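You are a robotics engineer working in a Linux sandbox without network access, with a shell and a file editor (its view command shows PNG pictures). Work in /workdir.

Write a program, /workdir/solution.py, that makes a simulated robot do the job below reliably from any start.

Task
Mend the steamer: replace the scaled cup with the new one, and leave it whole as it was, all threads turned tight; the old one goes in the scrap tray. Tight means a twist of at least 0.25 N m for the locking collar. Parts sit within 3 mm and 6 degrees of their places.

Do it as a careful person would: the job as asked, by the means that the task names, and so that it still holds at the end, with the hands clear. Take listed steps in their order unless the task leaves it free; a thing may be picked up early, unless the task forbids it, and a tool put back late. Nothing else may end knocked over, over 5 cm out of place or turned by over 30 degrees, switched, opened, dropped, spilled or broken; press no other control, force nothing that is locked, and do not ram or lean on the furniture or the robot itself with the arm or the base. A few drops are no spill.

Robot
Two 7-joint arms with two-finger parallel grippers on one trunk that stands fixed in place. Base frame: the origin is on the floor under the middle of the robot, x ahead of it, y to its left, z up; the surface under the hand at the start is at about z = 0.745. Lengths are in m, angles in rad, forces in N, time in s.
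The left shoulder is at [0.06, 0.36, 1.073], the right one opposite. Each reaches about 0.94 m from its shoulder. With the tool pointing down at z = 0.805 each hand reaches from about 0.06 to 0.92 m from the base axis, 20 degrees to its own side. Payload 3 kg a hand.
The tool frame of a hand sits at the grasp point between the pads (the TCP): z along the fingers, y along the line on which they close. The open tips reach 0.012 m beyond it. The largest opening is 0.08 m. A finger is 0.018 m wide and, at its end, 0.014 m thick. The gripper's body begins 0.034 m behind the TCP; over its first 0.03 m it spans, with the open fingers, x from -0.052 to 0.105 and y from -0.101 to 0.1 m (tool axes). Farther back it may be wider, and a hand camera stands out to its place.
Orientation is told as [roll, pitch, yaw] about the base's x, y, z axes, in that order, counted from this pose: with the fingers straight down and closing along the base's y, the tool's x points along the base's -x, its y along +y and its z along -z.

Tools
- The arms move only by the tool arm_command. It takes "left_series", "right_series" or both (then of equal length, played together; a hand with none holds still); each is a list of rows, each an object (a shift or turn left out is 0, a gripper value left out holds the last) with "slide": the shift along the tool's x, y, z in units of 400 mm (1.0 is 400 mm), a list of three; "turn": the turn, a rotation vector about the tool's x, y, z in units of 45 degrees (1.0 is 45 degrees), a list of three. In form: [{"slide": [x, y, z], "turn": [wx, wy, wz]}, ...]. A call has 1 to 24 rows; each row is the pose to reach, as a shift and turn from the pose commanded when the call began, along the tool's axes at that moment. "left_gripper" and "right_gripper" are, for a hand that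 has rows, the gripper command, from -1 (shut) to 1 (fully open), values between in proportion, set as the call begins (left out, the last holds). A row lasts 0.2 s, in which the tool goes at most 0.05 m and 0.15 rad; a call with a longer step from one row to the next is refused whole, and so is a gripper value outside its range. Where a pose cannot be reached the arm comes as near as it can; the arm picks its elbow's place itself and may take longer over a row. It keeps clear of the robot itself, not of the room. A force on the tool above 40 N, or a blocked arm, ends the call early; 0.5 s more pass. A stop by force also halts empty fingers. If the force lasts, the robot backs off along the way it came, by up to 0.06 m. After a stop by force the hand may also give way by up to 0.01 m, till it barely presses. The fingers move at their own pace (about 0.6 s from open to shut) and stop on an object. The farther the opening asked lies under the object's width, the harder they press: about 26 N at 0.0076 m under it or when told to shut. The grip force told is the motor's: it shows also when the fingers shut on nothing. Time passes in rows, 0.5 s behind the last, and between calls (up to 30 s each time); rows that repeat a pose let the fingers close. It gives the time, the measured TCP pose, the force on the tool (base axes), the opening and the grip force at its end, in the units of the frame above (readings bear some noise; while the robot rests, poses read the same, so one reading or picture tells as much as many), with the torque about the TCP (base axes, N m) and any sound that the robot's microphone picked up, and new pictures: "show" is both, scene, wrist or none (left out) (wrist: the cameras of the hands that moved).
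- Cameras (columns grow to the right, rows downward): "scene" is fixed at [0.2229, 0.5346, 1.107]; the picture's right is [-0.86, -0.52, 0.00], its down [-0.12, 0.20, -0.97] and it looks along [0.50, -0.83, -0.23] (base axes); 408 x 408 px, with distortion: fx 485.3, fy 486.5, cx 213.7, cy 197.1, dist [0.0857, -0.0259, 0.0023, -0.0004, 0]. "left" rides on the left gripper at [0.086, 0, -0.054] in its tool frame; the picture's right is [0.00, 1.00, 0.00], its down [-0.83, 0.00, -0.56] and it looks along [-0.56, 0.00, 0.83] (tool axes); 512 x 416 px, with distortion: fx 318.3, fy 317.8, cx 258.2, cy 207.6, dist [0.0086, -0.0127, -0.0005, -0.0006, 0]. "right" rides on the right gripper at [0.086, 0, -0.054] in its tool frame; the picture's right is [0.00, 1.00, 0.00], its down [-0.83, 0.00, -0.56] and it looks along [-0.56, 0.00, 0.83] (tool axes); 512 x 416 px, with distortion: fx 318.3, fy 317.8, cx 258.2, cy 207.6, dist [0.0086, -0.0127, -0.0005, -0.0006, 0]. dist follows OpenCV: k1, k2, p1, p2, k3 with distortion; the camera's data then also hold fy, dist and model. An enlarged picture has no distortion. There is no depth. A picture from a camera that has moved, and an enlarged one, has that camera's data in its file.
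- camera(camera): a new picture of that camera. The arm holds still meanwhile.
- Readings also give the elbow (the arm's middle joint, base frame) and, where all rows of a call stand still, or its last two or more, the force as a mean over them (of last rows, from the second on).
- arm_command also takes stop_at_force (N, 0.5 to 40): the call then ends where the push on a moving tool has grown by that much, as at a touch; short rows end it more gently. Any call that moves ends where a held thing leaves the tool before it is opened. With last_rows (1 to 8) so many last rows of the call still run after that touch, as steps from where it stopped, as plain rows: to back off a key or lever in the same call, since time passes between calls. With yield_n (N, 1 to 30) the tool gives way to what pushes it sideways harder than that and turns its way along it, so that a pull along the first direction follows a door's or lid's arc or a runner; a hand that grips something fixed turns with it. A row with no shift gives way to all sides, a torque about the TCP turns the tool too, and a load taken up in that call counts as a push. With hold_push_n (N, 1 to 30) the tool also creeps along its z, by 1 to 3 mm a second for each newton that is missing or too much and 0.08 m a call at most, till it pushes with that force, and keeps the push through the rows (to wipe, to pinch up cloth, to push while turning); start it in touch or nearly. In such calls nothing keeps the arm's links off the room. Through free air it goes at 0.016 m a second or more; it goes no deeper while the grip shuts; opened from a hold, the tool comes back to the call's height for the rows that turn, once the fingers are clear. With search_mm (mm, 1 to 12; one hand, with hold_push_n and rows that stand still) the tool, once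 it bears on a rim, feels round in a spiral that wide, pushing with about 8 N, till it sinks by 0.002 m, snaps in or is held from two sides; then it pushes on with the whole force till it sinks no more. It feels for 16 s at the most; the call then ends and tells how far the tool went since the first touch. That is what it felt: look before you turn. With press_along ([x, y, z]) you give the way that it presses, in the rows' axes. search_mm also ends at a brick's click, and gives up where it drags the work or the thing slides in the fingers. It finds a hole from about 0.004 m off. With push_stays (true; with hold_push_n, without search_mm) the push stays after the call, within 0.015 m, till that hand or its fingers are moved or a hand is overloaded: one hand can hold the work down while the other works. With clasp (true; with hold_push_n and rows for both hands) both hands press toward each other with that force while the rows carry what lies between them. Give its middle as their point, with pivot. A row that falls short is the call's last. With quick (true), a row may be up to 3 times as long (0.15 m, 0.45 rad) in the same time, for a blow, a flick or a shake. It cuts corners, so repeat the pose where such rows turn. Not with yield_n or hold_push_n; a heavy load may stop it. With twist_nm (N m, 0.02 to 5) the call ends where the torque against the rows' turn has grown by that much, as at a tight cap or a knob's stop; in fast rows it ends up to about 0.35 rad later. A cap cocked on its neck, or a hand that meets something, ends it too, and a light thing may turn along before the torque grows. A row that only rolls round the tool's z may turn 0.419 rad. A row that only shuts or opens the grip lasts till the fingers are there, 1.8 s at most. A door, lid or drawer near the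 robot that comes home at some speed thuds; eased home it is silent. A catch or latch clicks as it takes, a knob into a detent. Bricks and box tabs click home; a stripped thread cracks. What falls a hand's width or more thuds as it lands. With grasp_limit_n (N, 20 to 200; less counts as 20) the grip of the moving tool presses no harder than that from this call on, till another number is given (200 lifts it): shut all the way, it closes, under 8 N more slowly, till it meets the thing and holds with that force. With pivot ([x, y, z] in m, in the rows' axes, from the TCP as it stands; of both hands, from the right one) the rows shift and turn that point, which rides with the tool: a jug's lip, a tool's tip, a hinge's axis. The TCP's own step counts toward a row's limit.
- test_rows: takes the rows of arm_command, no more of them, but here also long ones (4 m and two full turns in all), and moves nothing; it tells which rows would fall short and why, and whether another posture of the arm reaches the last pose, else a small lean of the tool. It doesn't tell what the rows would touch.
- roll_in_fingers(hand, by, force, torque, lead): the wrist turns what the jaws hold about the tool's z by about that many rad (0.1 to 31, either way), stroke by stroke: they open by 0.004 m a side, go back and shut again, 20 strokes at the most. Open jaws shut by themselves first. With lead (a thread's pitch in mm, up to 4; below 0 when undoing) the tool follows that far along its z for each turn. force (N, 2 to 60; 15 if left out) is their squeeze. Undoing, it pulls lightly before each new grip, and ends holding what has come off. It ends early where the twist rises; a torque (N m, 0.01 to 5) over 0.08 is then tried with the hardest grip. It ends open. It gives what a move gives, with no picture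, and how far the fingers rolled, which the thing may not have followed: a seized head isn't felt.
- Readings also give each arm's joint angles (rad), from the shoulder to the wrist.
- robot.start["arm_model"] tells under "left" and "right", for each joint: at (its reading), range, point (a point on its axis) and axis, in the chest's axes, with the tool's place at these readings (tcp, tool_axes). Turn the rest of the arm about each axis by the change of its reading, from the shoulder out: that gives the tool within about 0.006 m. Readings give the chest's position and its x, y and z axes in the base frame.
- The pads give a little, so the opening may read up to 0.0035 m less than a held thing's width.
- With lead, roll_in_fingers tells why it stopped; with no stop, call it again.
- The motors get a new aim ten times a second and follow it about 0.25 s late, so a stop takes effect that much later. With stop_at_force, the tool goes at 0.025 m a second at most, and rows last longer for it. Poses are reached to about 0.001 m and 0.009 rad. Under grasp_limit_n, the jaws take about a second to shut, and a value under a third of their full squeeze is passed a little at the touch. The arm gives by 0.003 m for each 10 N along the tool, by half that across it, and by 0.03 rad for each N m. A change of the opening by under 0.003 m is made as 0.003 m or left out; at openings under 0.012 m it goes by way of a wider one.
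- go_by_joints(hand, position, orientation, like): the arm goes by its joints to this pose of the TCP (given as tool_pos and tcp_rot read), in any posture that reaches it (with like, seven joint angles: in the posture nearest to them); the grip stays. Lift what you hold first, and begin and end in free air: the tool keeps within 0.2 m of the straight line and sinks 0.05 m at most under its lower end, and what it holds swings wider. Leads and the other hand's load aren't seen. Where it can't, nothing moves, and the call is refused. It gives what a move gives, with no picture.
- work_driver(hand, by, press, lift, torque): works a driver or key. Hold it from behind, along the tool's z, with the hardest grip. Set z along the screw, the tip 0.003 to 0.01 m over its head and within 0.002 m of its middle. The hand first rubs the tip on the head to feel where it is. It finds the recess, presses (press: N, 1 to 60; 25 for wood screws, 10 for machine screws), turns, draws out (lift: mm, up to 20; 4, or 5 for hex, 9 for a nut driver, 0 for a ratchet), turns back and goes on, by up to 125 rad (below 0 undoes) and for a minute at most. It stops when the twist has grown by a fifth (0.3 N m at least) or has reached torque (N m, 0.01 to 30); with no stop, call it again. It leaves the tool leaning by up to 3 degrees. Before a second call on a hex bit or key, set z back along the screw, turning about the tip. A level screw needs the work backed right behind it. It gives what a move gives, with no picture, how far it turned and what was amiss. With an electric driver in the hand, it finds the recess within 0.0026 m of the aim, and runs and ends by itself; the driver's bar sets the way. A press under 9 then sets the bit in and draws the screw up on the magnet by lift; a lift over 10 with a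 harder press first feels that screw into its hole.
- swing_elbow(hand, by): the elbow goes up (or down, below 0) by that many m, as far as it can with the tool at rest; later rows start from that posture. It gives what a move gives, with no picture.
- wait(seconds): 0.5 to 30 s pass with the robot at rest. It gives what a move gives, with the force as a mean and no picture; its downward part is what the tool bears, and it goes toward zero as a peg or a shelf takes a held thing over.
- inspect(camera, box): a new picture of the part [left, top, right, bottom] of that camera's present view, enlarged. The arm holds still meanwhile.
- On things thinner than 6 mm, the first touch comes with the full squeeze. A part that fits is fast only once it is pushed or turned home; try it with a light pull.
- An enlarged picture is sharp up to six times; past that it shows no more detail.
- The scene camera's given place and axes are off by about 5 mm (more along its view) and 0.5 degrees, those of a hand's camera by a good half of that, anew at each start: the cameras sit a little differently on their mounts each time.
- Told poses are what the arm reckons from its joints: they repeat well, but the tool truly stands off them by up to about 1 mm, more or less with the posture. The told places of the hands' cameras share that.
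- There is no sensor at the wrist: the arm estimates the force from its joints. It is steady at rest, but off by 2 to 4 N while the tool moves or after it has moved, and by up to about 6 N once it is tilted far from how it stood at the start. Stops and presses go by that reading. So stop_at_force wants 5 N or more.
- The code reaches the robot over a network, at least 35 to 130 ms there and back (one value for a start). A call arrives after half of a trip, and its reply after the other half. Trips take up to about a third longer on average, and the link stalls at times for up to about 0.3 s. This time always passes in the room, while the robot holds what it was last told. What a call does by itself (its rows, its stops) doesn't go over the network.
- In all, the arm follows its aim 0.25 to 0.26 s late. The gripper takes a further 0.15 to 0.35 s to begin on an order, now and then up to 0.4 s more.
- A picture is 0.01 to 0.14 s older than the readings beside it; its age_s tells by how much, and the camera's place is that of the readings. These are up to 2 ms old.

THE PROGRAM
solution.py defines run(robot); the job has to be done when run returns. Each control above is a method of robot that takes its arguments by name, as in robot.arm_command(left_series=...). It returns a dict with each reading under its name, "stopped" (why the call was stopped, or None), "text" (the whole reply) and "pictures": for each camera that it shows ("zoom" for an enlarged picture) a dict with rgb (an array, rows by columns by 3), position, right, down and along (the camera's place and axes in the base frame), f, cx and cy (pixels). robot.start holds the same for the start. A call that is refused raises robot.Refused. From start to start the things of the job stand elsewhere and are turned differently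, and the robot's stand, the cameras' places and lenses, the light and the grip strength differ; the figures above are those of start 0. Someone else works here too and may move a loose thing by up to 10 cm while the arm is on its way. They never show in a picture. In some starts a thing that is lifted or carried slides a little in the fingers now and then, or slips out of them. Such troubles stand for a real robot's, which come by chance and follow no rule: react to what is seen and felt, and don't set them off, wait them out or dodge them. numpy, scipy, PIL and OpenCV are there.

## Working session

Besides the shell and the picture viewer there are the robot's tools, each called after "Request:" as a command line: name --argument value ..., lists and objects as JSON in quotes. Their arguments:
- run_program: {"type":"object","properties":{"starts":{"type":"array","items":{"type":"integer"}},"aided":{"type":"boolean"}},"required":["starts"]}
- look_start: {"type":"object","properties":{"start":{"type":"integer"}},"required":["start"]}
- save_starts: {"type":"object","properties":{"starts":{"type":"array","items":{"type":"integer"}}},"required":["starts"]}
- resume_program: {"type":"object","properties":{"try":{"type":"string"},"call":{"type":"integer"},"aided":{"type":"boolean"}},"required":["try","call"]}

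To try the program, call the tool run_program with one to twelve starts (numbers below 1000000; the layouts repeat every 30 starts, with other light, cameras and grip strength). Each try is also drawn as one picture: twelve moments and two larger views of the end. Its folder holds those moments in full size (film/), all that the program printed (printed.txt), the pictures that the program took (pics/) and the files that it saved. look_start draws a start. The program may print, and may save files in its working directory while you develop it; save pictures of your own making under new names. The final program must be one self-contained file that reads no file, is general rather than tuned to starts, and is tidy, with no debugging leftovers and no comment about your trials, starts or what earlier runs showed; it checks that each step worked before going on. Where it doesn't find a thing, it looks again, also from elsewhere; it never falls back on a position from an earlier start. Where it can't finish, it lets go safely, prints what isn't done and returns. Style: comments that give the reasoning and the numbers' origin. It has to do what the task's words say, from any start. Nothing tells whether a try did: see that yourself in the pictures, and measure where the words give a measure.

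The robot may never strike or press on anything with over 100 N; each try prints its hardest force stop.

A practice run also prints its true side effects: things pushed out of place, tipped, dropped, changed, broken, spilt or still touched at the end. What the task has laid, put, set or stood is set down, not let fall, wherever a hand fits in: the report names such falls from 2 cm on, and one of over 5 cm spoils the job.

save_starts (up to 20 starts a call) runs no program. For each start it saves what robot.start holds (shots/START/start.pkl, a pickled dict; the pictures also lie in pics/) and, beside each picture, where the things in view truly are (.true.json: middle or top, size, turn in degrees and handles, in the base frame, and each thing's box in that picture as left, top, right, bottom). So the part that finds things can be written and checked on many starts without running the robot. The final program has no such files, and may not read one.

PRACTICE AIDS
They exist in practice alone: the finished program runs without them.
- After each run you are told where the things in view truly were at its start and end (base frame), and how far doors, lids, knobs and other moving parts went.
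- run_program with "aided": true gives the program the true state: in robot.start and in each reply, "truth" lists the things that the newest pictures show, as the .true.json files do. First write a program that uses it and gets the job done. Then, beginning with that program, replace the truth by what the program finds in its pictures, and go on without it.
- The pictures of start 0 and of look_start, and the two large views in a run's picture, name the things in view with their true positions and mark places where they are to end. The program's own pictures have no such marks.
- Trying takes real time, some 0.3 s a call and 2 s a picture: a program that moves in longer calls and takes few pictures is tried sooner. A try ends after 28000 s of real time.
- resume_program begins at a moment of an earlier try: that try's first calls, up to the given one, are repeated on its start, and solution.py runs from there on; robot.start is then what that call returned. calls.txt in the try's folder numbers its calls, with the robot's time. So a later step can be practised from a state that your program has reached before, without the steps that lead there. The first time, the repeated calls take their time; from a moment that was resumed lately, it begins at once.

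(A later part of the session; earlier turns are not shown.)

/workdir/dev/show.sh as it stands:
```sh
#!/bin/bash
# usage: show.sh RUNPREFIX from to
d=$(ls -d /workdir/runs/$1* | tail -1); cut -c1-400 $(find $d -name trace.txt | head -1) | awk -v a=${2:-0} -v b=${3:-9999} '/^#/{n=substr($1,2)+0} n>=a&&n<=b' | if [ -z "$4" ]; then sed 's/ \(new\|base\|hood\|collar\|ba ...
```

```bash
cd /workdir && cat dev/trace.py | head -90; W=260 dev/show.sh 061_start189 191 306 | grep -v "^ *fit" | cut -c1-230 | grep -v test_rows | head -120
```

```text
# ---- development tracing (not part of the final program)
import sys as _sys, time as _time, pickle as _pickle
import builtins as _b
_log=open('trace.txt','w')
def print(*a):
    t=' '.join(str(x) for x in a); _b.print(t,file=_log,flush=True)
    if not t.startswith(('#','   ','The steamer')) or _LOUD: _b.print(f'[{_N[0]}]',t[:200])
_LOUD=False; _N=[0]
def _f(v,n=4): return '['+' '.join(f'%.{n}f'%x for x in v)+']'
class _Proxy:
    def __init__(s,r): s.r=r; s.start=r.start; s.Refused=r.Refused; s.n=0; s.truth={}
    def __getattr__(s,name):
        def call(**k):
            o=getattr(s.r,name)(**k); s.n+=1; _N[0]=s.n
            fr=_sys._getframe(1); names=[]
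            while fr and len(names)<5:
                if fr.f_code.co_name not in('play','move','<lambda>','<listcomp>','look'): names.append(fr.f_code.co_name)
                fr=fr.f_back
            h=k.get('camera') or ('left' if name=='wait' else None) or k.get('hand') or ('left' if 'left_series' in k else 'right')
            if name=='test_rows':
                if 'short' in o['text']: print(f'#{s.n} test',o['text'][:150])
            elif name in('camera','inspect'):
                s.truth={t['name']:t for t in o.get('truth') or [] if 'centre' in t}
                print(f'#{s.n} pic {h}','<'.join(names[:3]),' '.join(f"{n.split()[-1] if 'cup' not in n else n[:3]}={_f(t['centre'],3)}{t['tilt'] or ''}y{t['yaw']:.0f}" for n,t in s.truth.items() if n not in('leaflet','grey work board')))
            else:
                L=[l for l in o['text'].split('\n') if not l.startswith(('left_','right_','chest','t:','truth','pictures')) and 'joints allow' not in l and 'stops so far' not in l]
                L=' | '.join(L).replace("; the commanded pose now lies on the row's line, as far along as the tool got",'').replace('the force on the tool changed by as much as was asked','force')
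                print(f'#{s.n} {o["t"]} {h[0]}','<'.join(names[:3]),_f(o[h+'_tool_pos']),_f(o[h+'_tcp_rot'],2),'F',_f(o[h+'_force'],0),'Tz %.2f'%o[h+'_torque'][2],'w',o[h+'_grip_width'],'el %.2f'%o[h+'_elbow'][1],'q'+_f(o[h+'_joint angles'],1),L[:300])
            return o
        return call
def _wrap(name,show):
    f=globals()[name]
    def g(*a,**k):
        r=f(*a,**k)
        if 'find_held' not in [x.name for x in __import__('traceback').extract_stack(limit=5)]: print('      ',name,show(r,a))
        return r
    globals()[name]=g
_wrap('fit',lambda r,a:'%.2f %s'%(r[0],_f(r[1].foot)))
_wrap('find_held',lambda r,a:'%.2f %s tilt %.1f  shift %s'%(r[0],_f(r[1].foot),np.degrees(r[1].tilt),_f((r[1].foot-a[2].foot)@a[3].frame*1e3,1)))
_wrap('calibrate',lambda r,a:'%.2f %s %s'%(r[0],_f(r[1]*1e3,1),_f(r[2].foot)))
_wrap('find_tray',lambda r,a:r)
_run=run
def run(robot):
    _run(_Proxy(robot))

# state snapshots at each step, and resuming from them
def _state(job):
    P=lambda p: p and (p.foot,p.frame)
    return dict(parts=[(P(p.pose),p.fallen,job.stack.get(p)) for p in job.parts],order=[job.parts.index(p) for p in job.stack],wound=job.wound,base=P(job.base),tray=job.tray,
                spots=None if job.spots is None else job.spots.astype('f4'),arms=[(a.mount,a.calibrated) for a in job.arms])
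def _restore(job,s):
    P=lambda p: p and Pose(*p)
    for p,(pose,fallen,_) in zip(job.parts,s['parts']): p.pose,p.fallen=P(pose),fallen; p.lost=bool(fallen and pose and pose[0][2]>0.81)
    job.stack={job.parts[i]:s['parts'][i][2] for i in s['order']}
    job.threaded=s["wound"]>0; job.wound,job.base,job.tray,job.spots=s["wound"],P(s['base']),s['tray'],s['spots'].astype(float)
    job.leaflet=job.base.foot+[0.155,0.14,0]
    for a,(m,c) in zip(job.arms,s['arms']): a.mount,a.calibrated=m,c
_RESUME=None; _STOP=99; _JOB=[None]; _PATCH=None
_steps=Job.steps
def _steps2(job):
    _JOB[0]=job; states={}
    if _RESUME: _restore(job,_RESUME[1])
    if _PATCH: _PATCH(job)
    for i,st in enumerate(_steps(job)):
        if _RESUME and i<_RESUME[0]: continue
        if i>_STOP: return
        states[i]=(_N[0],st[0],_state(job)); _pickle.dump(states,open('states.pkl','wb'))
        yield st
Job.steps=_steps2
#191 pic right look_at<both_sides<second_look
! second scaled cup 0.87 3.14 0.87 3.13
! fallen scaled cup [ 0.665 -0.147  0.78 ] [180.  -1.]
#193 360.9 r _move2<go<travel [0.6647 -0.1461 0.8334] [0.00 -0.00 0.60] F [-0 0 3] Tz 0.16 w 0.0718 el -0.30 q[0.2 0.6 0.1 1.9 -0.1 0.7 -0.2] 
#194 361.7 r set_fingers<approach<stand_up [0.6647 -0.1463 0.8335] [0.00 -0.00 0.60] F [-0 0 3] Tz 0.14 w 0.0718 el -0.30 q[0.2 0.6 0.1 1.9 -0.1 0.7 -0.2] 
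#195 pic right approach<stand_up<find_upright
#196 363.9 r _move2<approach<stand_up [0.6646 -0.1475 0.8074] [-0.01 -0.00 0.60] F [-0 -1 2] Tz 0.12 w 0.0718 el -0.30 q[0.2 0.7 0.1 1.8 -0.1 0.6 -0.2] 
#197 365.8 r set_fingers<shut_on<stand_up [0.6643 -0.1472 0.8075] [-0.01 -0.00 0.60] F [-0 -1 2] Tz 0.19 w 0.0511 el -0.30 q[0.2 0.7 0.1 1.9 -0.1 0.6 -0.2] 
#198 367.4 r _move2<go<stand_up [0.6642 -0.1473 0.8322] [-0.01 -0.00 0.60] F [1 -2 2] Tz 0.03 w 0.0511 el -0.30 q[0.2 0.6 0.1 1.9 -0.1 0.7 -0.2] 
#200 368.9 r _move2<go<travel [0.6643 -0.1477 0.8751] [-0.01 -0.00 0.60] F [0 -1 1] Tz -0.04 w 0.0511 el -0.30 q[0.2 0.5 0.2 1.9 -0.1 0.8 -0.2] 
#201 372.9 r _move2<go<travel [0.3592 0.0996 0.8747] [-0.01 0.00 -0.26] F [-1 -0 1] Tz 0.11 w 0.0511 el -0.22 q[0.8 0.3 0.2 2.2 -0.1 0.6 1.3] 
#202 374.3 r _move2<go<travel [0.3598 0.1003 0.8248] [-0.01 -0.01 -0.26] F [-1 1 2] Tz 0.10 w 0.0511 el -0.20 q[0.8 0.4 0.2 2.2 -0.2 0.5 1.4] 
#203 pic right set_down<stand_up<find_upright
       find_held 0.61 [0.3595 0.1016 0.8242] tilt 178.2  shift [1.2 0.9 0.0]
#204 376.0 r _move2<go<set_down [0.3603 0.0988 0.8118] [0.00 0.03 -0.27] F [-1 -0 1] Tz 0.16 w 0.0511 el -0.20 q[0.8 0.5 0.2 2.2 -0.1 0.5 1.3] 
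#205 377.8 r _move2<lower<set_down [0.3604 0.0995 0.7989] [0.00 0.03 -0.27] F [-1 -0 1] Tz 0.23 w 0.0511 el -0.19 q[0.8 0.5 0.2 2.2 -0.1 0.5 1.3] stopped in row 6 (right hand): force
#206 379.0 r set_fingers<let_go<set_down [0.3605 0.0995 0.7989] [0.00 0.03 -0.27] F [-2 -0 1] Tz 0.21 w 0.0722 el -0.19 q[0.8 0.5 0.2 2.2 -0.1 0.5 1.3] 
#207 380.2 r _move2<go<let_go [0.3607 0.0989 0.8265] [0.00 0.03 -0.27] F [-1 -1 2] Tz -0.09 w 0.0722 el -0.21 q[0.8 0.4 0.2 2.2 -0.1 0.5 1.3] 
#208 383.3 r _move2<go<travel [0.3587 0.0980 0.8840] [-0.00 -0.00 0.99] F [-1 -1 1] Tz 0.10 w 0.0722 el -0.24 q[0.6 0.3 0.4 2.2 -0.2 0.6 0.2] 
#209 pic right look_at<close_look<see_part 
#210 387.7 r _move2<go<travel [0.3502 0.1035 0.8884] [-0.00 0.01 -0.31] F [-2 -0 1] Tz 0.04 w 0.0722 el -0.23 q[0.8 0.3 0.2 2.2 -0.1 0.6 1.4] 
#211 pic right look_at<both_sides<second_look 
#212 392.8 r _move2<go<travel [0.3669 0.0936 0.8886] [-0.00 0.01 2.30] F [-0 -0 2] Tz 0.15 w 0.0722 el -0.26 q[0.3 0.3 0.6 2.2 -0.3 0.7 -1.1] 
#213 pic right look_at<both_sides<second_look 
! second scaled cup 0.61 3.14 0.61 3.14
! fallen scaled cup [0.359 0.1   0.77 ] [180.   4.]
#215 401.8 r _move2<go<travel [0.3295 0.1101 0.8281] [-0.01 -0.64 -0.32] F [2 -1 1] Tz 0.07 w 0.0722 el -0.13 q[1.9 0.6 -0.7 2.2 -0.6 0.5 2.1] 
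#216 402.6 r set_fingers<approach<stand_up [0.3304 0.1098 0.8280] [-0.01 -0.65 -0.31] F [3 -1 1] Tz 0.05 w 0.0722 el -0.13 q[1.9 0.6 -0.7 2.2 -0.6 0.5 2.1] 
#217 pic right approach<stand_up<find_upright 
#218 405.9 r _move2<approach<stand_up [0.3589 0.1000 0.7873] [0.00 -0.65 -0.32] F [2 -2 -0] Tz 0.06 w 0.0722 el -0.09 q[2.0 0.8 -0.9 2.2 -0.2 0.4 1.8] 
#219 407.9 r set_fingers<shut_on<stand_up [0.3592 0.1004 0.7874] [0.00 -0.65 -0.32] F [2 -2 -1] Tz 0.16 w 0.0514 el -0.09 q[2.0 0.8 -0.9 2.2 -0.2 0.4 1.8] 
#220 409.5 r _move2<go<stand_up [0.3592 0.0998 0.8128] [0.00 -0.65 -0.32] F [2 -1 -2] Tz 0.00 w 0.0514 el -0.10 q[2.1 0.8 -0.9 2.3 -0.1 0.4 1.7] 
#221 test right hand would fall short: row 2, 3 (row 2: the arm would meet the robot's body; short by 0.005 m and 2.304 rad; another posture of the arm reaches 
#223 410.8 r _move2<go<travel [0.3591 0.1005 0.8209] [0.00 -0.65 -0.32] F [3 -1 -1] Tz 0.10 w 0.0514 el -0.11 q[2.1 0.8 -0.9 2.3 -0.1 0.4 1.7] 
#224 416.3 r _move2<go<travel [0.3455 0.1093 0.8211] [-0.01 0.93 2.55] F [2 -1 0] Tz 0.16 w 0.0514 el -0.11 q[1.7 0.7 -0.5 2.0 -0.7 1.0 -0.7] 
#225 417.3 r _move2<go<travel [0.3455 0.1093 0.8210] [-0.00 0.92 2.57] F [2 -1 -0] Tz -0.01 w 0.0514 el -0.11 q[1.7 0.7 -0.5 2.0 -0.7 1.0 -0.7] 
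#226 418.3 r _move2<go<travel [0.3460 0.1089 0.7962] [-0.00 0.92 2.56] F [3 -1 2] Tz 0.12 w 0.0514 el -0.09 q[1.7 0.7 -0.5 2.0 -0.7 0.9 -0.7] 
#227 pic right set_down<stand_up<find_upright
       find_held 0.61 [0.3348 0.1165 0.7959] tilt 91.1  shift [-2.1 -0.1 -2.8]
#228 420.0 r _move2<go<set_down [0.3486 0.1075 0.7843] [0.00 0.93 2.57] F [3 -0 2] Tz 0.09 w 0.0514 el -0.09 q[1.7 0.8 -0.5 2.0 -0.7 0.9 -0.7] 
#229 421.7 r _move2<lower<set_down [0.3492 0.1065 0.7722] [0.00 0.93 2.57] F [4 -0 3] Tz 0.00 w 0.0514 el -0.08 q[1.7 0.8 -0.5 2.0 -0.7 0.9 -0.7] stopped in row 5 (right hand): force
#230 422.9 r set_fingers<let_go<set_down [0.3488 0.1074 0.7725] [0.00 0.93 2.57] F [4 -0 3] Tz 0.03 w 0.0714 el -0.08 q[1.7 0.8 -0.5 2.0 -0.7 0.9 -0.7] 
#231 424.5 r _move2<go<let_go [0.3128 0.1301 0.8030] [0.00 0.93 2.57] F [5 -1 1] Tz 0.08 w 0.0714 el -0.09 q[1.7 0.7 -0.4 1.9 -0.7 1.0 -0.7] 
#232 430.0 r _move2<go<travel [0.3499 0.1065 0.8722] [-0.03 -0.10 -0.22] F [0 -1 1] Tz -0.10 w 0.0714 el -0.17 q[1.7 0.4 -0.6 2.2 0.2 0.6 1.1] 
#233 431.4 r _move2<go<travel [0.3556 0.1034 0.8803] [-0.00 0.00 -0.57] F [0 -0 2] Tz 0.10 w 0.0714 el -0.18 q[1.7 0.4 -0.7 2.2 0.4 0.7 1.3] 
#234 pic right look_at<close_look<see_part
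#235 438.4 r _move2<go<travel [0.3643 0.0939 0.8790] [-0.00 0.01 2.32] F [-1 0 0] Tz 0.09 w 0.0714 el -0.21 q[1.2 0.3 -0.2 2.2 0.1 0.6 -1.4] 
#236 439.6 r _move2<go<travel [0.3663 0.0938 0.8802] [0.00 -0.00 2.55] F [-2 -0 1] Tz 0.07 w 0.0714 el -0.21 q[1.1 0.3 -0.2 2.2 0.1 0.6 -1.6] 
#237 pic right look_at<close_look<second_look
#238 446.4 r _move2<go<travel [0.3495 0.1008 0.8887] [0.00 -0.00 -0.31] F [-1 0 2] Tz 0.16 w 0.0714 el -0.19 q[1.6 0.3 -0.6 2.2 0.3 0.7 1.1] 
#239 pic right look_at<both_sides<second_look
#240 451.6 r _move2<go<travel [0.3667 0.0901 0.8892] [0.00 -0.00 2.30] F [-2 -1 2] Tz 0.17 w 0.0714 el -0.22 q[1.2 0.3 -0.2 2.2 0.1 0.6 -1.4] 
#241 pic right look_at<both_sides<second_look
! second scaled cup 0.52 1.57 0.27 1.99
! fallen scaled cup [0.36  0.097 0.771] [ 90. -33.]
#243 460.4 r _move2<go<travel [0.3553 0.0904 0.8231] [0.15 -0.00 -0.58] F [-0 -1 -1] Tz 0.18 w 0.0714 el -0.15 q[1.6 0.5 -0.6 2.3 0.7 0.3 1.1] 
#244 461.4 r _move2<go<travel [0.3552 0.0903 0.8222] [0.15 0.00 -0.58] F [0 -1 -0] Tz 0.16 w 0.0714 el -0.15 q[1.6 0.5 -0.6 2.3 0.7 0.3 1.1] 
#245 462.3 r set_fingers<approach<stand_up [0.3550 0.0904 0.8222] [0.15 0.00 -0.58] F [0 -1 -0] Tz 0.17 w 0.0714 el -0.15 q[1.6 0.5 -0.6 2.3 0.7 0.3 1.1] 
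#246 pic right approach<stand_up<find_upright
#247 465.4 r _move2<approach<stand_up [0.3610 0.0972 0.7711] [0.15 0.00 -0.58] F [-1 -1 1] Tz 0.12 w 0.0714 el -0.12 q[1.5 0.6 -0.4 2.2 0.8 0.3 1.0] 
#248 467.1 r set_fingers<shut_on<stand_up [0.3596 0.0976 0.7710] [0.15 -0.00 -0.58] F [-1 0 0] Tz -0.03 w 0.0511 el -0.12 q[1.5 0.6 -0.4 2.2 0.8 0.3 1.0] 
#249 468.8 r _move2<go<stand_up [0.3598 0.0972 0.7958] [0.15 -0.00 -0.58] F [0 -1 0] Tz -0.06 w 0.0511 el -0.13 q[1.6 0.6 -0.5 2.3 0.8 0.3 1.0] 
#251 470.7 r _move2<go<travel [0.3597 0.1006 0.7965] [0.15 -0.00 -0.26] F [-1 -1 -1] Tz 0.07 w 0.0511 el -0.14 q[1.5 0.5 -0.4 2.2 0.7 0.3 0.7] 
#252 pic right set_down<stand_up<find_upright
       find_held 0.55 [0.3355 0.1074 0.7974] tilt 91.0  shift [-1.5 0.6 -0.9]
#253 472.5 r _move2<go<set_down [0.3583 0.1001 0.7825] [0.15 -0.02 -0.27] F [0 -1 0] Tz 0.03 w 0.0511 el -0.13 q[1.5 0.6 -0.4 2.2 0.8 0.3 0.7] 
#254 474.0 r _move2<lower<set_down [0.3596 0.0996 0.7711] [0.15 -0.02 -0.27] F [0 -0 2] Tz 0.15 w 0.0511 el -0.13 q[1.4 0.6 -0.4 2.2 0.8 0.3 0.7] stopped in row 5 (right hand): force
#255 475.3 r set_fingers<let_go<set_down [0.3596 0.0996 0.7710] [0.15 -0.02 -0.27] F [0 -0 2] Tz 0.14 w 0.0722 el -0.13 q[1.4 0.6 -0.4 2.2 0.8 0.3 0.7] 
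#256 476.9 r _move2<go<let_go [0.3558 0.0928 0.8235] [0.15 -0.02 -0.27] F [1 -0 1] Tz 0.05 w 0.0722 el -0.16 q[1.5 0.4 -0.5 2.3 0.6 0.3 0.8] 
#257 478.1 r _move2<go<travel [0.3545 0.1016 0.8801] [-0.00 -0.00 -0.26] F [0 -0 1] Tz 0.26 w 0.0722 el -0.18 q[1.7 0.4 -0.7 2.2 0.4 0.7 1.0] 
#258 pic right look_at<close_look<see_part
#259 480.4 r _move2<go<travel [0.3544 0.1047 0.8814] [0.00 -0.00 -0.26] F [0 -1 1] Tz 0.08 w 0.0722 el -0.18 q[1.7 0.4 -0.7 2.2 0.4 0.7 1.0] 
#260 pic right look_at<close_look<second_look
#261 482.9 r _move2<go<travel [0.3500 0.1065 0.8908] [0.01 0.00 -0.30] F [0 -1 0] Tz 0.19 w 0.0722 el -0.19 q[1.7 0.3 -0.7 2.2 0.4 0.7 1.1] 
#262 pic right look_at<both_sides<second_look
#263 488.1 r _move2<go<travel [0.3667 0.0961 0.8908] [0.00 0.00 2.29] F [-0 -1 1] Tz 0.00 w 0.0722 el -0.21 q[1.3 0.3 -0.3 2.2 0.1 0.7 -1.4] 
#264 pic right look_at<both_sides<second_look
! second scaled cup 0.54 1.57 0.35 1.9
! fallen scaled cup [0.361 0.103 0.771] [ 90. -15.]
#266 495.7 r _move2<go<travel [0.3573 0.0964 0.8240] [0.14 -0.04 -0.27] F [-1 -1 -0] Tz 0.21 w 0.0722 el -0.15 q[1.7 0.5 -0.6 2.3 0.7 0.4 0.7] 
#267 496.7 r set_fingers<approach<stand_up [0.3573 0.0964 0.8241] [0.14 -0.04 -0.27] F [-1 -1 -0] Tz 0.21 w 0.0722 el -0.15 q[1.7 0.5 -0.6 2.3 0.7 0.4 0.7] 
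#268 pic right approach<stand_up<find_upright
#269 499.9 r _move2<approach<stand_up [0.3605 0.1034 0.7710] [0.15 -0.05 -0.27] F [-1 -1 1] Tz -0.09 w 0.0722 el -0.12 q[1.5 0.6 -0.4 2.2 0.8 0.3 0.7] 
#270 501.6 r set_fingers<shut_on<stand_up [0.3605 0.1032 0.7707] [0.15 -0.05 -0.27] F [-2 -1 1] Tz -0.12 w 0.0514 el -0.12 q[1.5 0.6 -0.4 2.2 0.8 0.3 0.7] 
#271 503.2 r _move2<go<stand_up [0.3600 0.1034 0.7955] [0.15 -0.05 -0.27] F [-2 -1 -1] Tz 0.00 w 0.0514 el -0.13 q[1.6 0.6 -0.5 2.2 0.8 0.3 0.7] 
#273 504.3 r _move2<go<travel [0.3599 0.1006 0.7966] [0.15 -0.05 -0.27] F [-2 -1 -1] Tz -0.05 w 0.0514 el -0.13 q[1.6 0.6 -0.5 2.3 0.8 0.3 0.7] 
#274 pic right set_down<stand_up<find_upright
       find_held 0.60 [0.3356 0.1075 0.7973] tilt 90.9  shift [-1.4 0.3 -0.3]
#275 506.0 r _move2<go<set_down [0.3583 0.0997 0.7821] [0.14 -0.07 -0.27] F [-1 -1 -1] Tz 0.10 w 0.0514 el -0.12 q[1.6 0.6 -0.5 2.2 0.8 0.3 0.7] 
#276 507.6 r _move2<lower<set_down [0.3586 0.0999 0.7706] [0.14 -0.07 -0.27] F [-0 -2 0] Tz 0.24 w 0.0514 el -0.12 q[1.6 0.6 -0.4 2.2 0.8 0.3 0.6] stopped in row 5 (right hand): force
#277 508.8 r set_fingers<let_go<set_down [0.3586 0.0999 0.7706] [0.14 -0.07 -0.27] F [-0 -2 0] Tz 0.22 w 0.0714 el -0.12 q[1.6 0.6 -0.4 2.2 0.8 0.3 0.6] 
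#278 510.4 r _move2<go<let_go [0.3533 0.0933 0.8241] [0.14 -0.07 -0.27] F [-0 -0 2] Tz -0.11 w 0.0714 el -0.15 q[1.7 0.5 -0.6 2.3 0.7 0.3 0.8] 
#279 511.6 r _move2<go<travel [0.3539 0.1016 0.8806] [0.00 0.00 -0.26] F [-1 -0 1] Tz 0.20 w 0.0714 el -0.17 q[1.8 0.4 -0.8 2.2 0.5 0.7 1.0] 
#280 pic right look_at<close_look<see_part
#281 514.8 r _move2<go<travel [0.3522 0.0988 0.8817] [0.00 0.00 -0.25] F [-2 0 1] Tz 0.03 w 0.0714 el -0.18 q[1.8 0.4 -0.8 2.2 0.4 0.7 0.9] 
#282 pic right look_at<close_look<second_look
#283 517.7 r _move2<go<travel [0.3477 0.1005 0.8899] [0.00 0.00 -0.30] F [-1 -0 1] Tz 0.15 w 0.0714 el -0.18 q[1.8 0.4 -0.8 2.2 0.4 0.7 1.0] 
#284 pic right look_at<both_sides<second_look
#285 522.9 r _move2<go<travel [0.3639 0.0902 0.8908] [0.00 0.00 2.29] F [-1 0 2] Tz 0.28 w 0.0714 el -0.21 q[1.3 0.3 -0.4 2.2 0.2 0.6 -1.4] 
#286 pic right look_at<both_sides<second_look
! second scaled cup 0.55 1.57 0.3 2.78
! fallen scaled cup [0.359 0.097 0.771] [ 90. -14.]
#288 532.3 r _move2<go<travel [0.3544 0.0919 0.8244] [0.15 -0.05 -0.26] F [0 -0 1] Tz 0.17 w 0.0714 el -0.15 q[1.7 0.5 -0.6 2.3 0.8 0.4 0.7] 
#289 533.1 r set_fingers<approach<stand_up [0.3544 0.0918 0.8244] [0.15 -0.05 -0.26] F [0 0 1] Tz 0.17 w 0.0714 el -0.15 q[1.7 0.5 -0.6 2.3 0.8 0.4 0.7] 
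#290 pic right approach<stand_up<find_upright
#291 536.3 r _move2<approach<stand_up [0.3588 0.0973 0.7708] [0.14 -0.04 -0.25] F [0 -1 1] Tz 0.20 w 0.0714 el -0.11 q[1.6 0.6 -0.5 2.2 0.9 0.3 0.6] 
#292 538.0 r set_fingers<shut_on<stand_up [0.3588 0.0970 0.7709] [0.14 -0.04 -0.25] F [0 -1 1] Tz 0.05 w 0.0511 el -0.11 q[1.6 0.6 -0.5 2.2 0.9 0.3 0.6] 
#293 539.7 r _move2<go<stand_up [0.3585 0.0971 0.7959] [0.14 -0.04 -0.25] F [-1 -1 0] Tz 0.09 w 0.0511 el -0.13 q[1.6 0.6 -0.6 2.2 0.9 0.4 0.6] 
#295 540.8 r _move2<go<travel [0.3603 0.1000 0.7966] [0.14 -0.04 -0.27] F [-2 -2 1] Tz 0.04 w 0.0511 el -0.13 q[1.6 0.6 -0.6 2.2 0.9 0.4 0.6] 
#296 pic right set_down<stand_up<find_upright
       find_held 0.56 [0.3355 0.1072 0.7976] tilt 91.0  shift [-1.5 0.2 -0.8]
#297 542.6 r _move2<go<set_down [0.3587 0.0995 0.7821] [0.14 -0.07 -0.27] F [-2 -1 1] Tz 0.26 w 0.0511 el -0.12 q[1.6 0.6 -0.5 2.2 0.9 0.3 0.6] 
#298 544.2 r _move2<lower<set_down [0.3587 0.0996 0.7708] [0.14 -0.06 -0.27] F [-2 -1 1] Tz 0.23 w 0.0511 el -0.11 q[1.6 0.6 -0.5 2.2 0.9 0.3 0.6] stopped in row 5 (right hand): force
#299 545.4 r set_fingers<let_go<set_down [0.3588 0.0996 0.7708] [0.14 -0.06 -0.27] F [-2 -1 1] Tz 0.24 w 0.0722 el -0.11 q[1.6 0.6 -0.5 2.2 0.9 0.3 0.6] 
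#300 547.0 r _move2<go<let_go [0.3535 0.0931 0.8244] [0.14 -0.06 -0.27] F [-1 -1 0] Tz -0.03 w 0.0722 el -0.15 q[1.7 0.5 -0.6 2.3 0.7 0.4 0.7] 
scrap the scaled cup: the scaled cup cannot be stood up
#301 548.6 l back_off<attempt<run [0.3406 0.3801 1.1429] [0.00 -0.00 -0.00] F [-1 -1 -1] Tz -0.22 w 0.0707 el 0.37 q[0.0 -0.9 -0.1 2.6 -0.1 1.4 -0.0] 
#302 549.5 r set_fingers<back_off<attempt [0.3535 0.0931 0.8243] [0.14 -0.06 -0.27] F [-1 -1 0] Tz 0.00 w 0.0722 el -0.15 q[1.7 0.5 -0.6 2.3 0.7 0.4 0.7] 
#303 551.1 r _move2<back_off<attempt [0.3493 0.0885 0.8639] [0.14 -0.06 -0.27] F [-0 0 1] Tz -0.04 w 0.0722 el -0.18 q[1.8 0.4 -0.8 2.4 0.6 0.4 0.8] 
#304 554.0 r _move2<go<travel [0.3439 -0.2158 1.0451] [0.04 -0.04 -0.08] F [-1 0 1] Tz 0.35 w 0.0722 el -0.61 q[1.3 -1.0 -0.8 2.8 -0.7 1.3 1.1] the right forearm leant on something, up to 63 N | stopped in row 10 (right hand): the
```

```bash
cd /workdir && ls runs/061_start189 runs/061_start189/film | head -40; cat dev/dry.py | head -80
```

```text
runs/061_start189:
calls.txt
film
film.png
pics
printed.txt
solution.py
states.pkl
trace.txt

runs/061_start189/film:
00_0s.png
01_32s.png
02_57s.png
03_84s.png
04_108s.png
05_140s.png
06_188s.png
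07_239s.png
08_299s.png
09_383s.png
10_480s.png
11_573s.png
# kinematic dry run of the carries over all layouts
import sys,json,glob,pickle,numpy as np,cv2
from multiprocessing import Pool
src=''.join(open(f).read() for f in sorted(glob.glob('/workdir/src/[a-e]_*.py'))); exec(src)
class Rob:
    def __init__(s): s.start=pickle.load(open('/workdir/shots/0/start.pkl','rb'))
class A(Arm):
    place=frame=width=None
    def init(s,job):
        s.job=job; s.place=s.shoulder+[0.28,0,0.07]; s.frame=facing(0); s.width=0.08; s.calibrated=True
    def move(s,place,frame=None,pace=0.04,**k):
        frame=s.frame if frame is None else frame; a=s.place; n=int(np.linalg.norm(place-a)/0.01)+1; ax=s.swing(place,frame)[1]
        for i in range(1,n+1):
            s.place,s.frame=a+(place-a)*i/n,ax(i/n)
            if s.load:
                f=s.load_pose().foot; s.job.path.append((s.load.name,f,np.linalg.norm(place-a)/n/pace*0.2))
                if apart(f,s.job.base.foot)>0.05:
                    pts=s.points(); s.job.gap=min(s.job.gap,s.job.gaps(pts,s.place,s.frame).min())
        s.job.stretch=max(s.job.stretch,s.stretch(place,frame)); return False
    def reaches(s,*a): return True
    def tuck_elbow(s): pass
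    def look(s): return None
    def set_fingers(s,o): s.width=max(o,s.span)
    def roll(s,*a,**k): return False,0
class Jb(Job):
    def see_steamer(s,a): pass
    def see_tray(s,a): pass
    def see_part(s,a,p): pass
    def see_load(s,a,v): pass
    def steamer_in(s,a,v): return True
    def scrapped(s,a): return True
    def lower(s,arm,h): arm.move(arm.place-(arm.load_pose().foot[2]-h)*UP,pace=0.004); return 0
    def approach(s,arm,part,place,frame,width=None):
        s.travel(arm,s.before(part,place,frame),frame); arm.span=part.width; arm.move(place,frame)
        if part is s.new_cup: s.note=(arm.side[0],round(float(s.gaps(arm.points(),place,frame,part).min()),3),round(float(arm.stretch(place,frame)),3),round(float(np.arccos(min(1,-frame[2,2]))),2))
    def unscrew(s,arm):
        s.stack[s.collar]=s.collar.rest; place=s.base.foot+(0.081+0.059)*UP; h=arm.heading(place)+arm.easy_spin+STROKE/2
        arm.place,arm.frame=place,facing(h); arm.width=arm.span=0.055; s.threaded=False
        s.take_up(arm,s.collar,COLLAR.resting(s.base.raised(s.collar.rest).foot,h))
def layout(n):
    T={}
    for f in glob.glob(f'/workdir/shots/{n}/pics/*.true.json'):
        d=json.load(open(f)); d=d if isinstance(d,list) else d.get('things',d)
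        for t in d: T[t['name']]=t
    g=lambda n:np.array((T[n].get('centre') or T[n].get('middle'))[:2])
    return g('locking collar' if 'locking collar' in T else 'face hood'),g('new cup')
def one(n):
    S,N=layout(n); r=Rob(); j=Jb(r); j.left,j.right=j.arms=A(r,'left'),A(r,'right')
    for a in j.arms: a.init(j)
    j.base=Pose([*S,BOARD]); j.tray=np.array([*(S+[-.085,-.275]),TRAY_FLOOR]); j.new_cup.pose=Pose([*N,BOARD]); j.leaflet=j.base.foot+[.155,.14,0]
    g=lattice(np.arange(.25,1.0,.01),np.arange(-.75,.75,.01),[TABLE]); d=abs(g[:,:2]-(S-.02))-[.15,.34]
    seen=(g[:,0]>0.345+0.2*abs(g[:,1]))&(abs(g[:,1])<0.49+0.25*(g[:,0]-0.5))
    wood=seen&(np.linalg.norm(np.maximum(d,0),axis=1)>0.055); board=(d<-0.045).all(axis=1)
    g[board,2]=BOARD; j.spots=g[wood|(board&BOARDS)]
    j.note=None; j.path=[]; j.gap=j.stretch=1.0; j.stretch=0; parked={}; err=''
    try:
        for p in (j.hood,j.collar,j.basket): j.take_off(p); parked[p.name]=p.pose.foot
        j.scrap()
        for p in (j.new_cup,j.basket,j.collar,j.hood): j.put_in(p)
    except Mishap as e: err=str(e)
    high={p.name[-6:]:round(float(sum(t for m,f,t in j.path if m==p.name and f[2]>BOARD+0.04 and apart(f,S)>0.03)),1) for p in j.parts[:5]}
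    im=np.full((230,380,3),255,np.uint8); P=lambda p:(int(190-p[1]*300),int(310-p[0]*300))
    for p in j.spots: cv2.circle(im,P(p),1,(200,230,250),-1)
    cv2.circle(im,P(S),19,(0,0,0),1); cv2.circle(im,P(j.tray),18,(0,0,255),1); cv2.circle(im,P(N),8,(90,90,90),2)
    for m,f,t in j.path: cv2.circle(im,P(f),1,(0,0,255) if f[2]>BOARD+0.04 else (150,150,150),-1)
    for (m,f),r,c in zip(parked.items(),(63,38,26),((220,120,0),(160,60,220),(0,160,0))): cv2.circle(im,P(f),int(r*.3),c,2)
    cv2.putText(im,str(n),(4,14),0,.5,(0,0,0))
    return n,(j.note,list(high.values())),round(j.gap,3),round(j.stretch,3),err,im
BOARDS=len(sys.argv)>1
if __name__=='__main__':
    R=Pool(2).map(one,range(30))
    for r in R: print(r[0],*r[1],*r[2:5])
    print('mean',np.mean([r[1][1] for r in R],axis=0).round(2),'min gap',min(r[2] for r in R))
    ims=[r[5] for r in R]; cv2.imwrite('/workdir/dev/m.png',np.vstack([np.hstack(ims[i:i+5]) for i in range(0,30,5)]))
```

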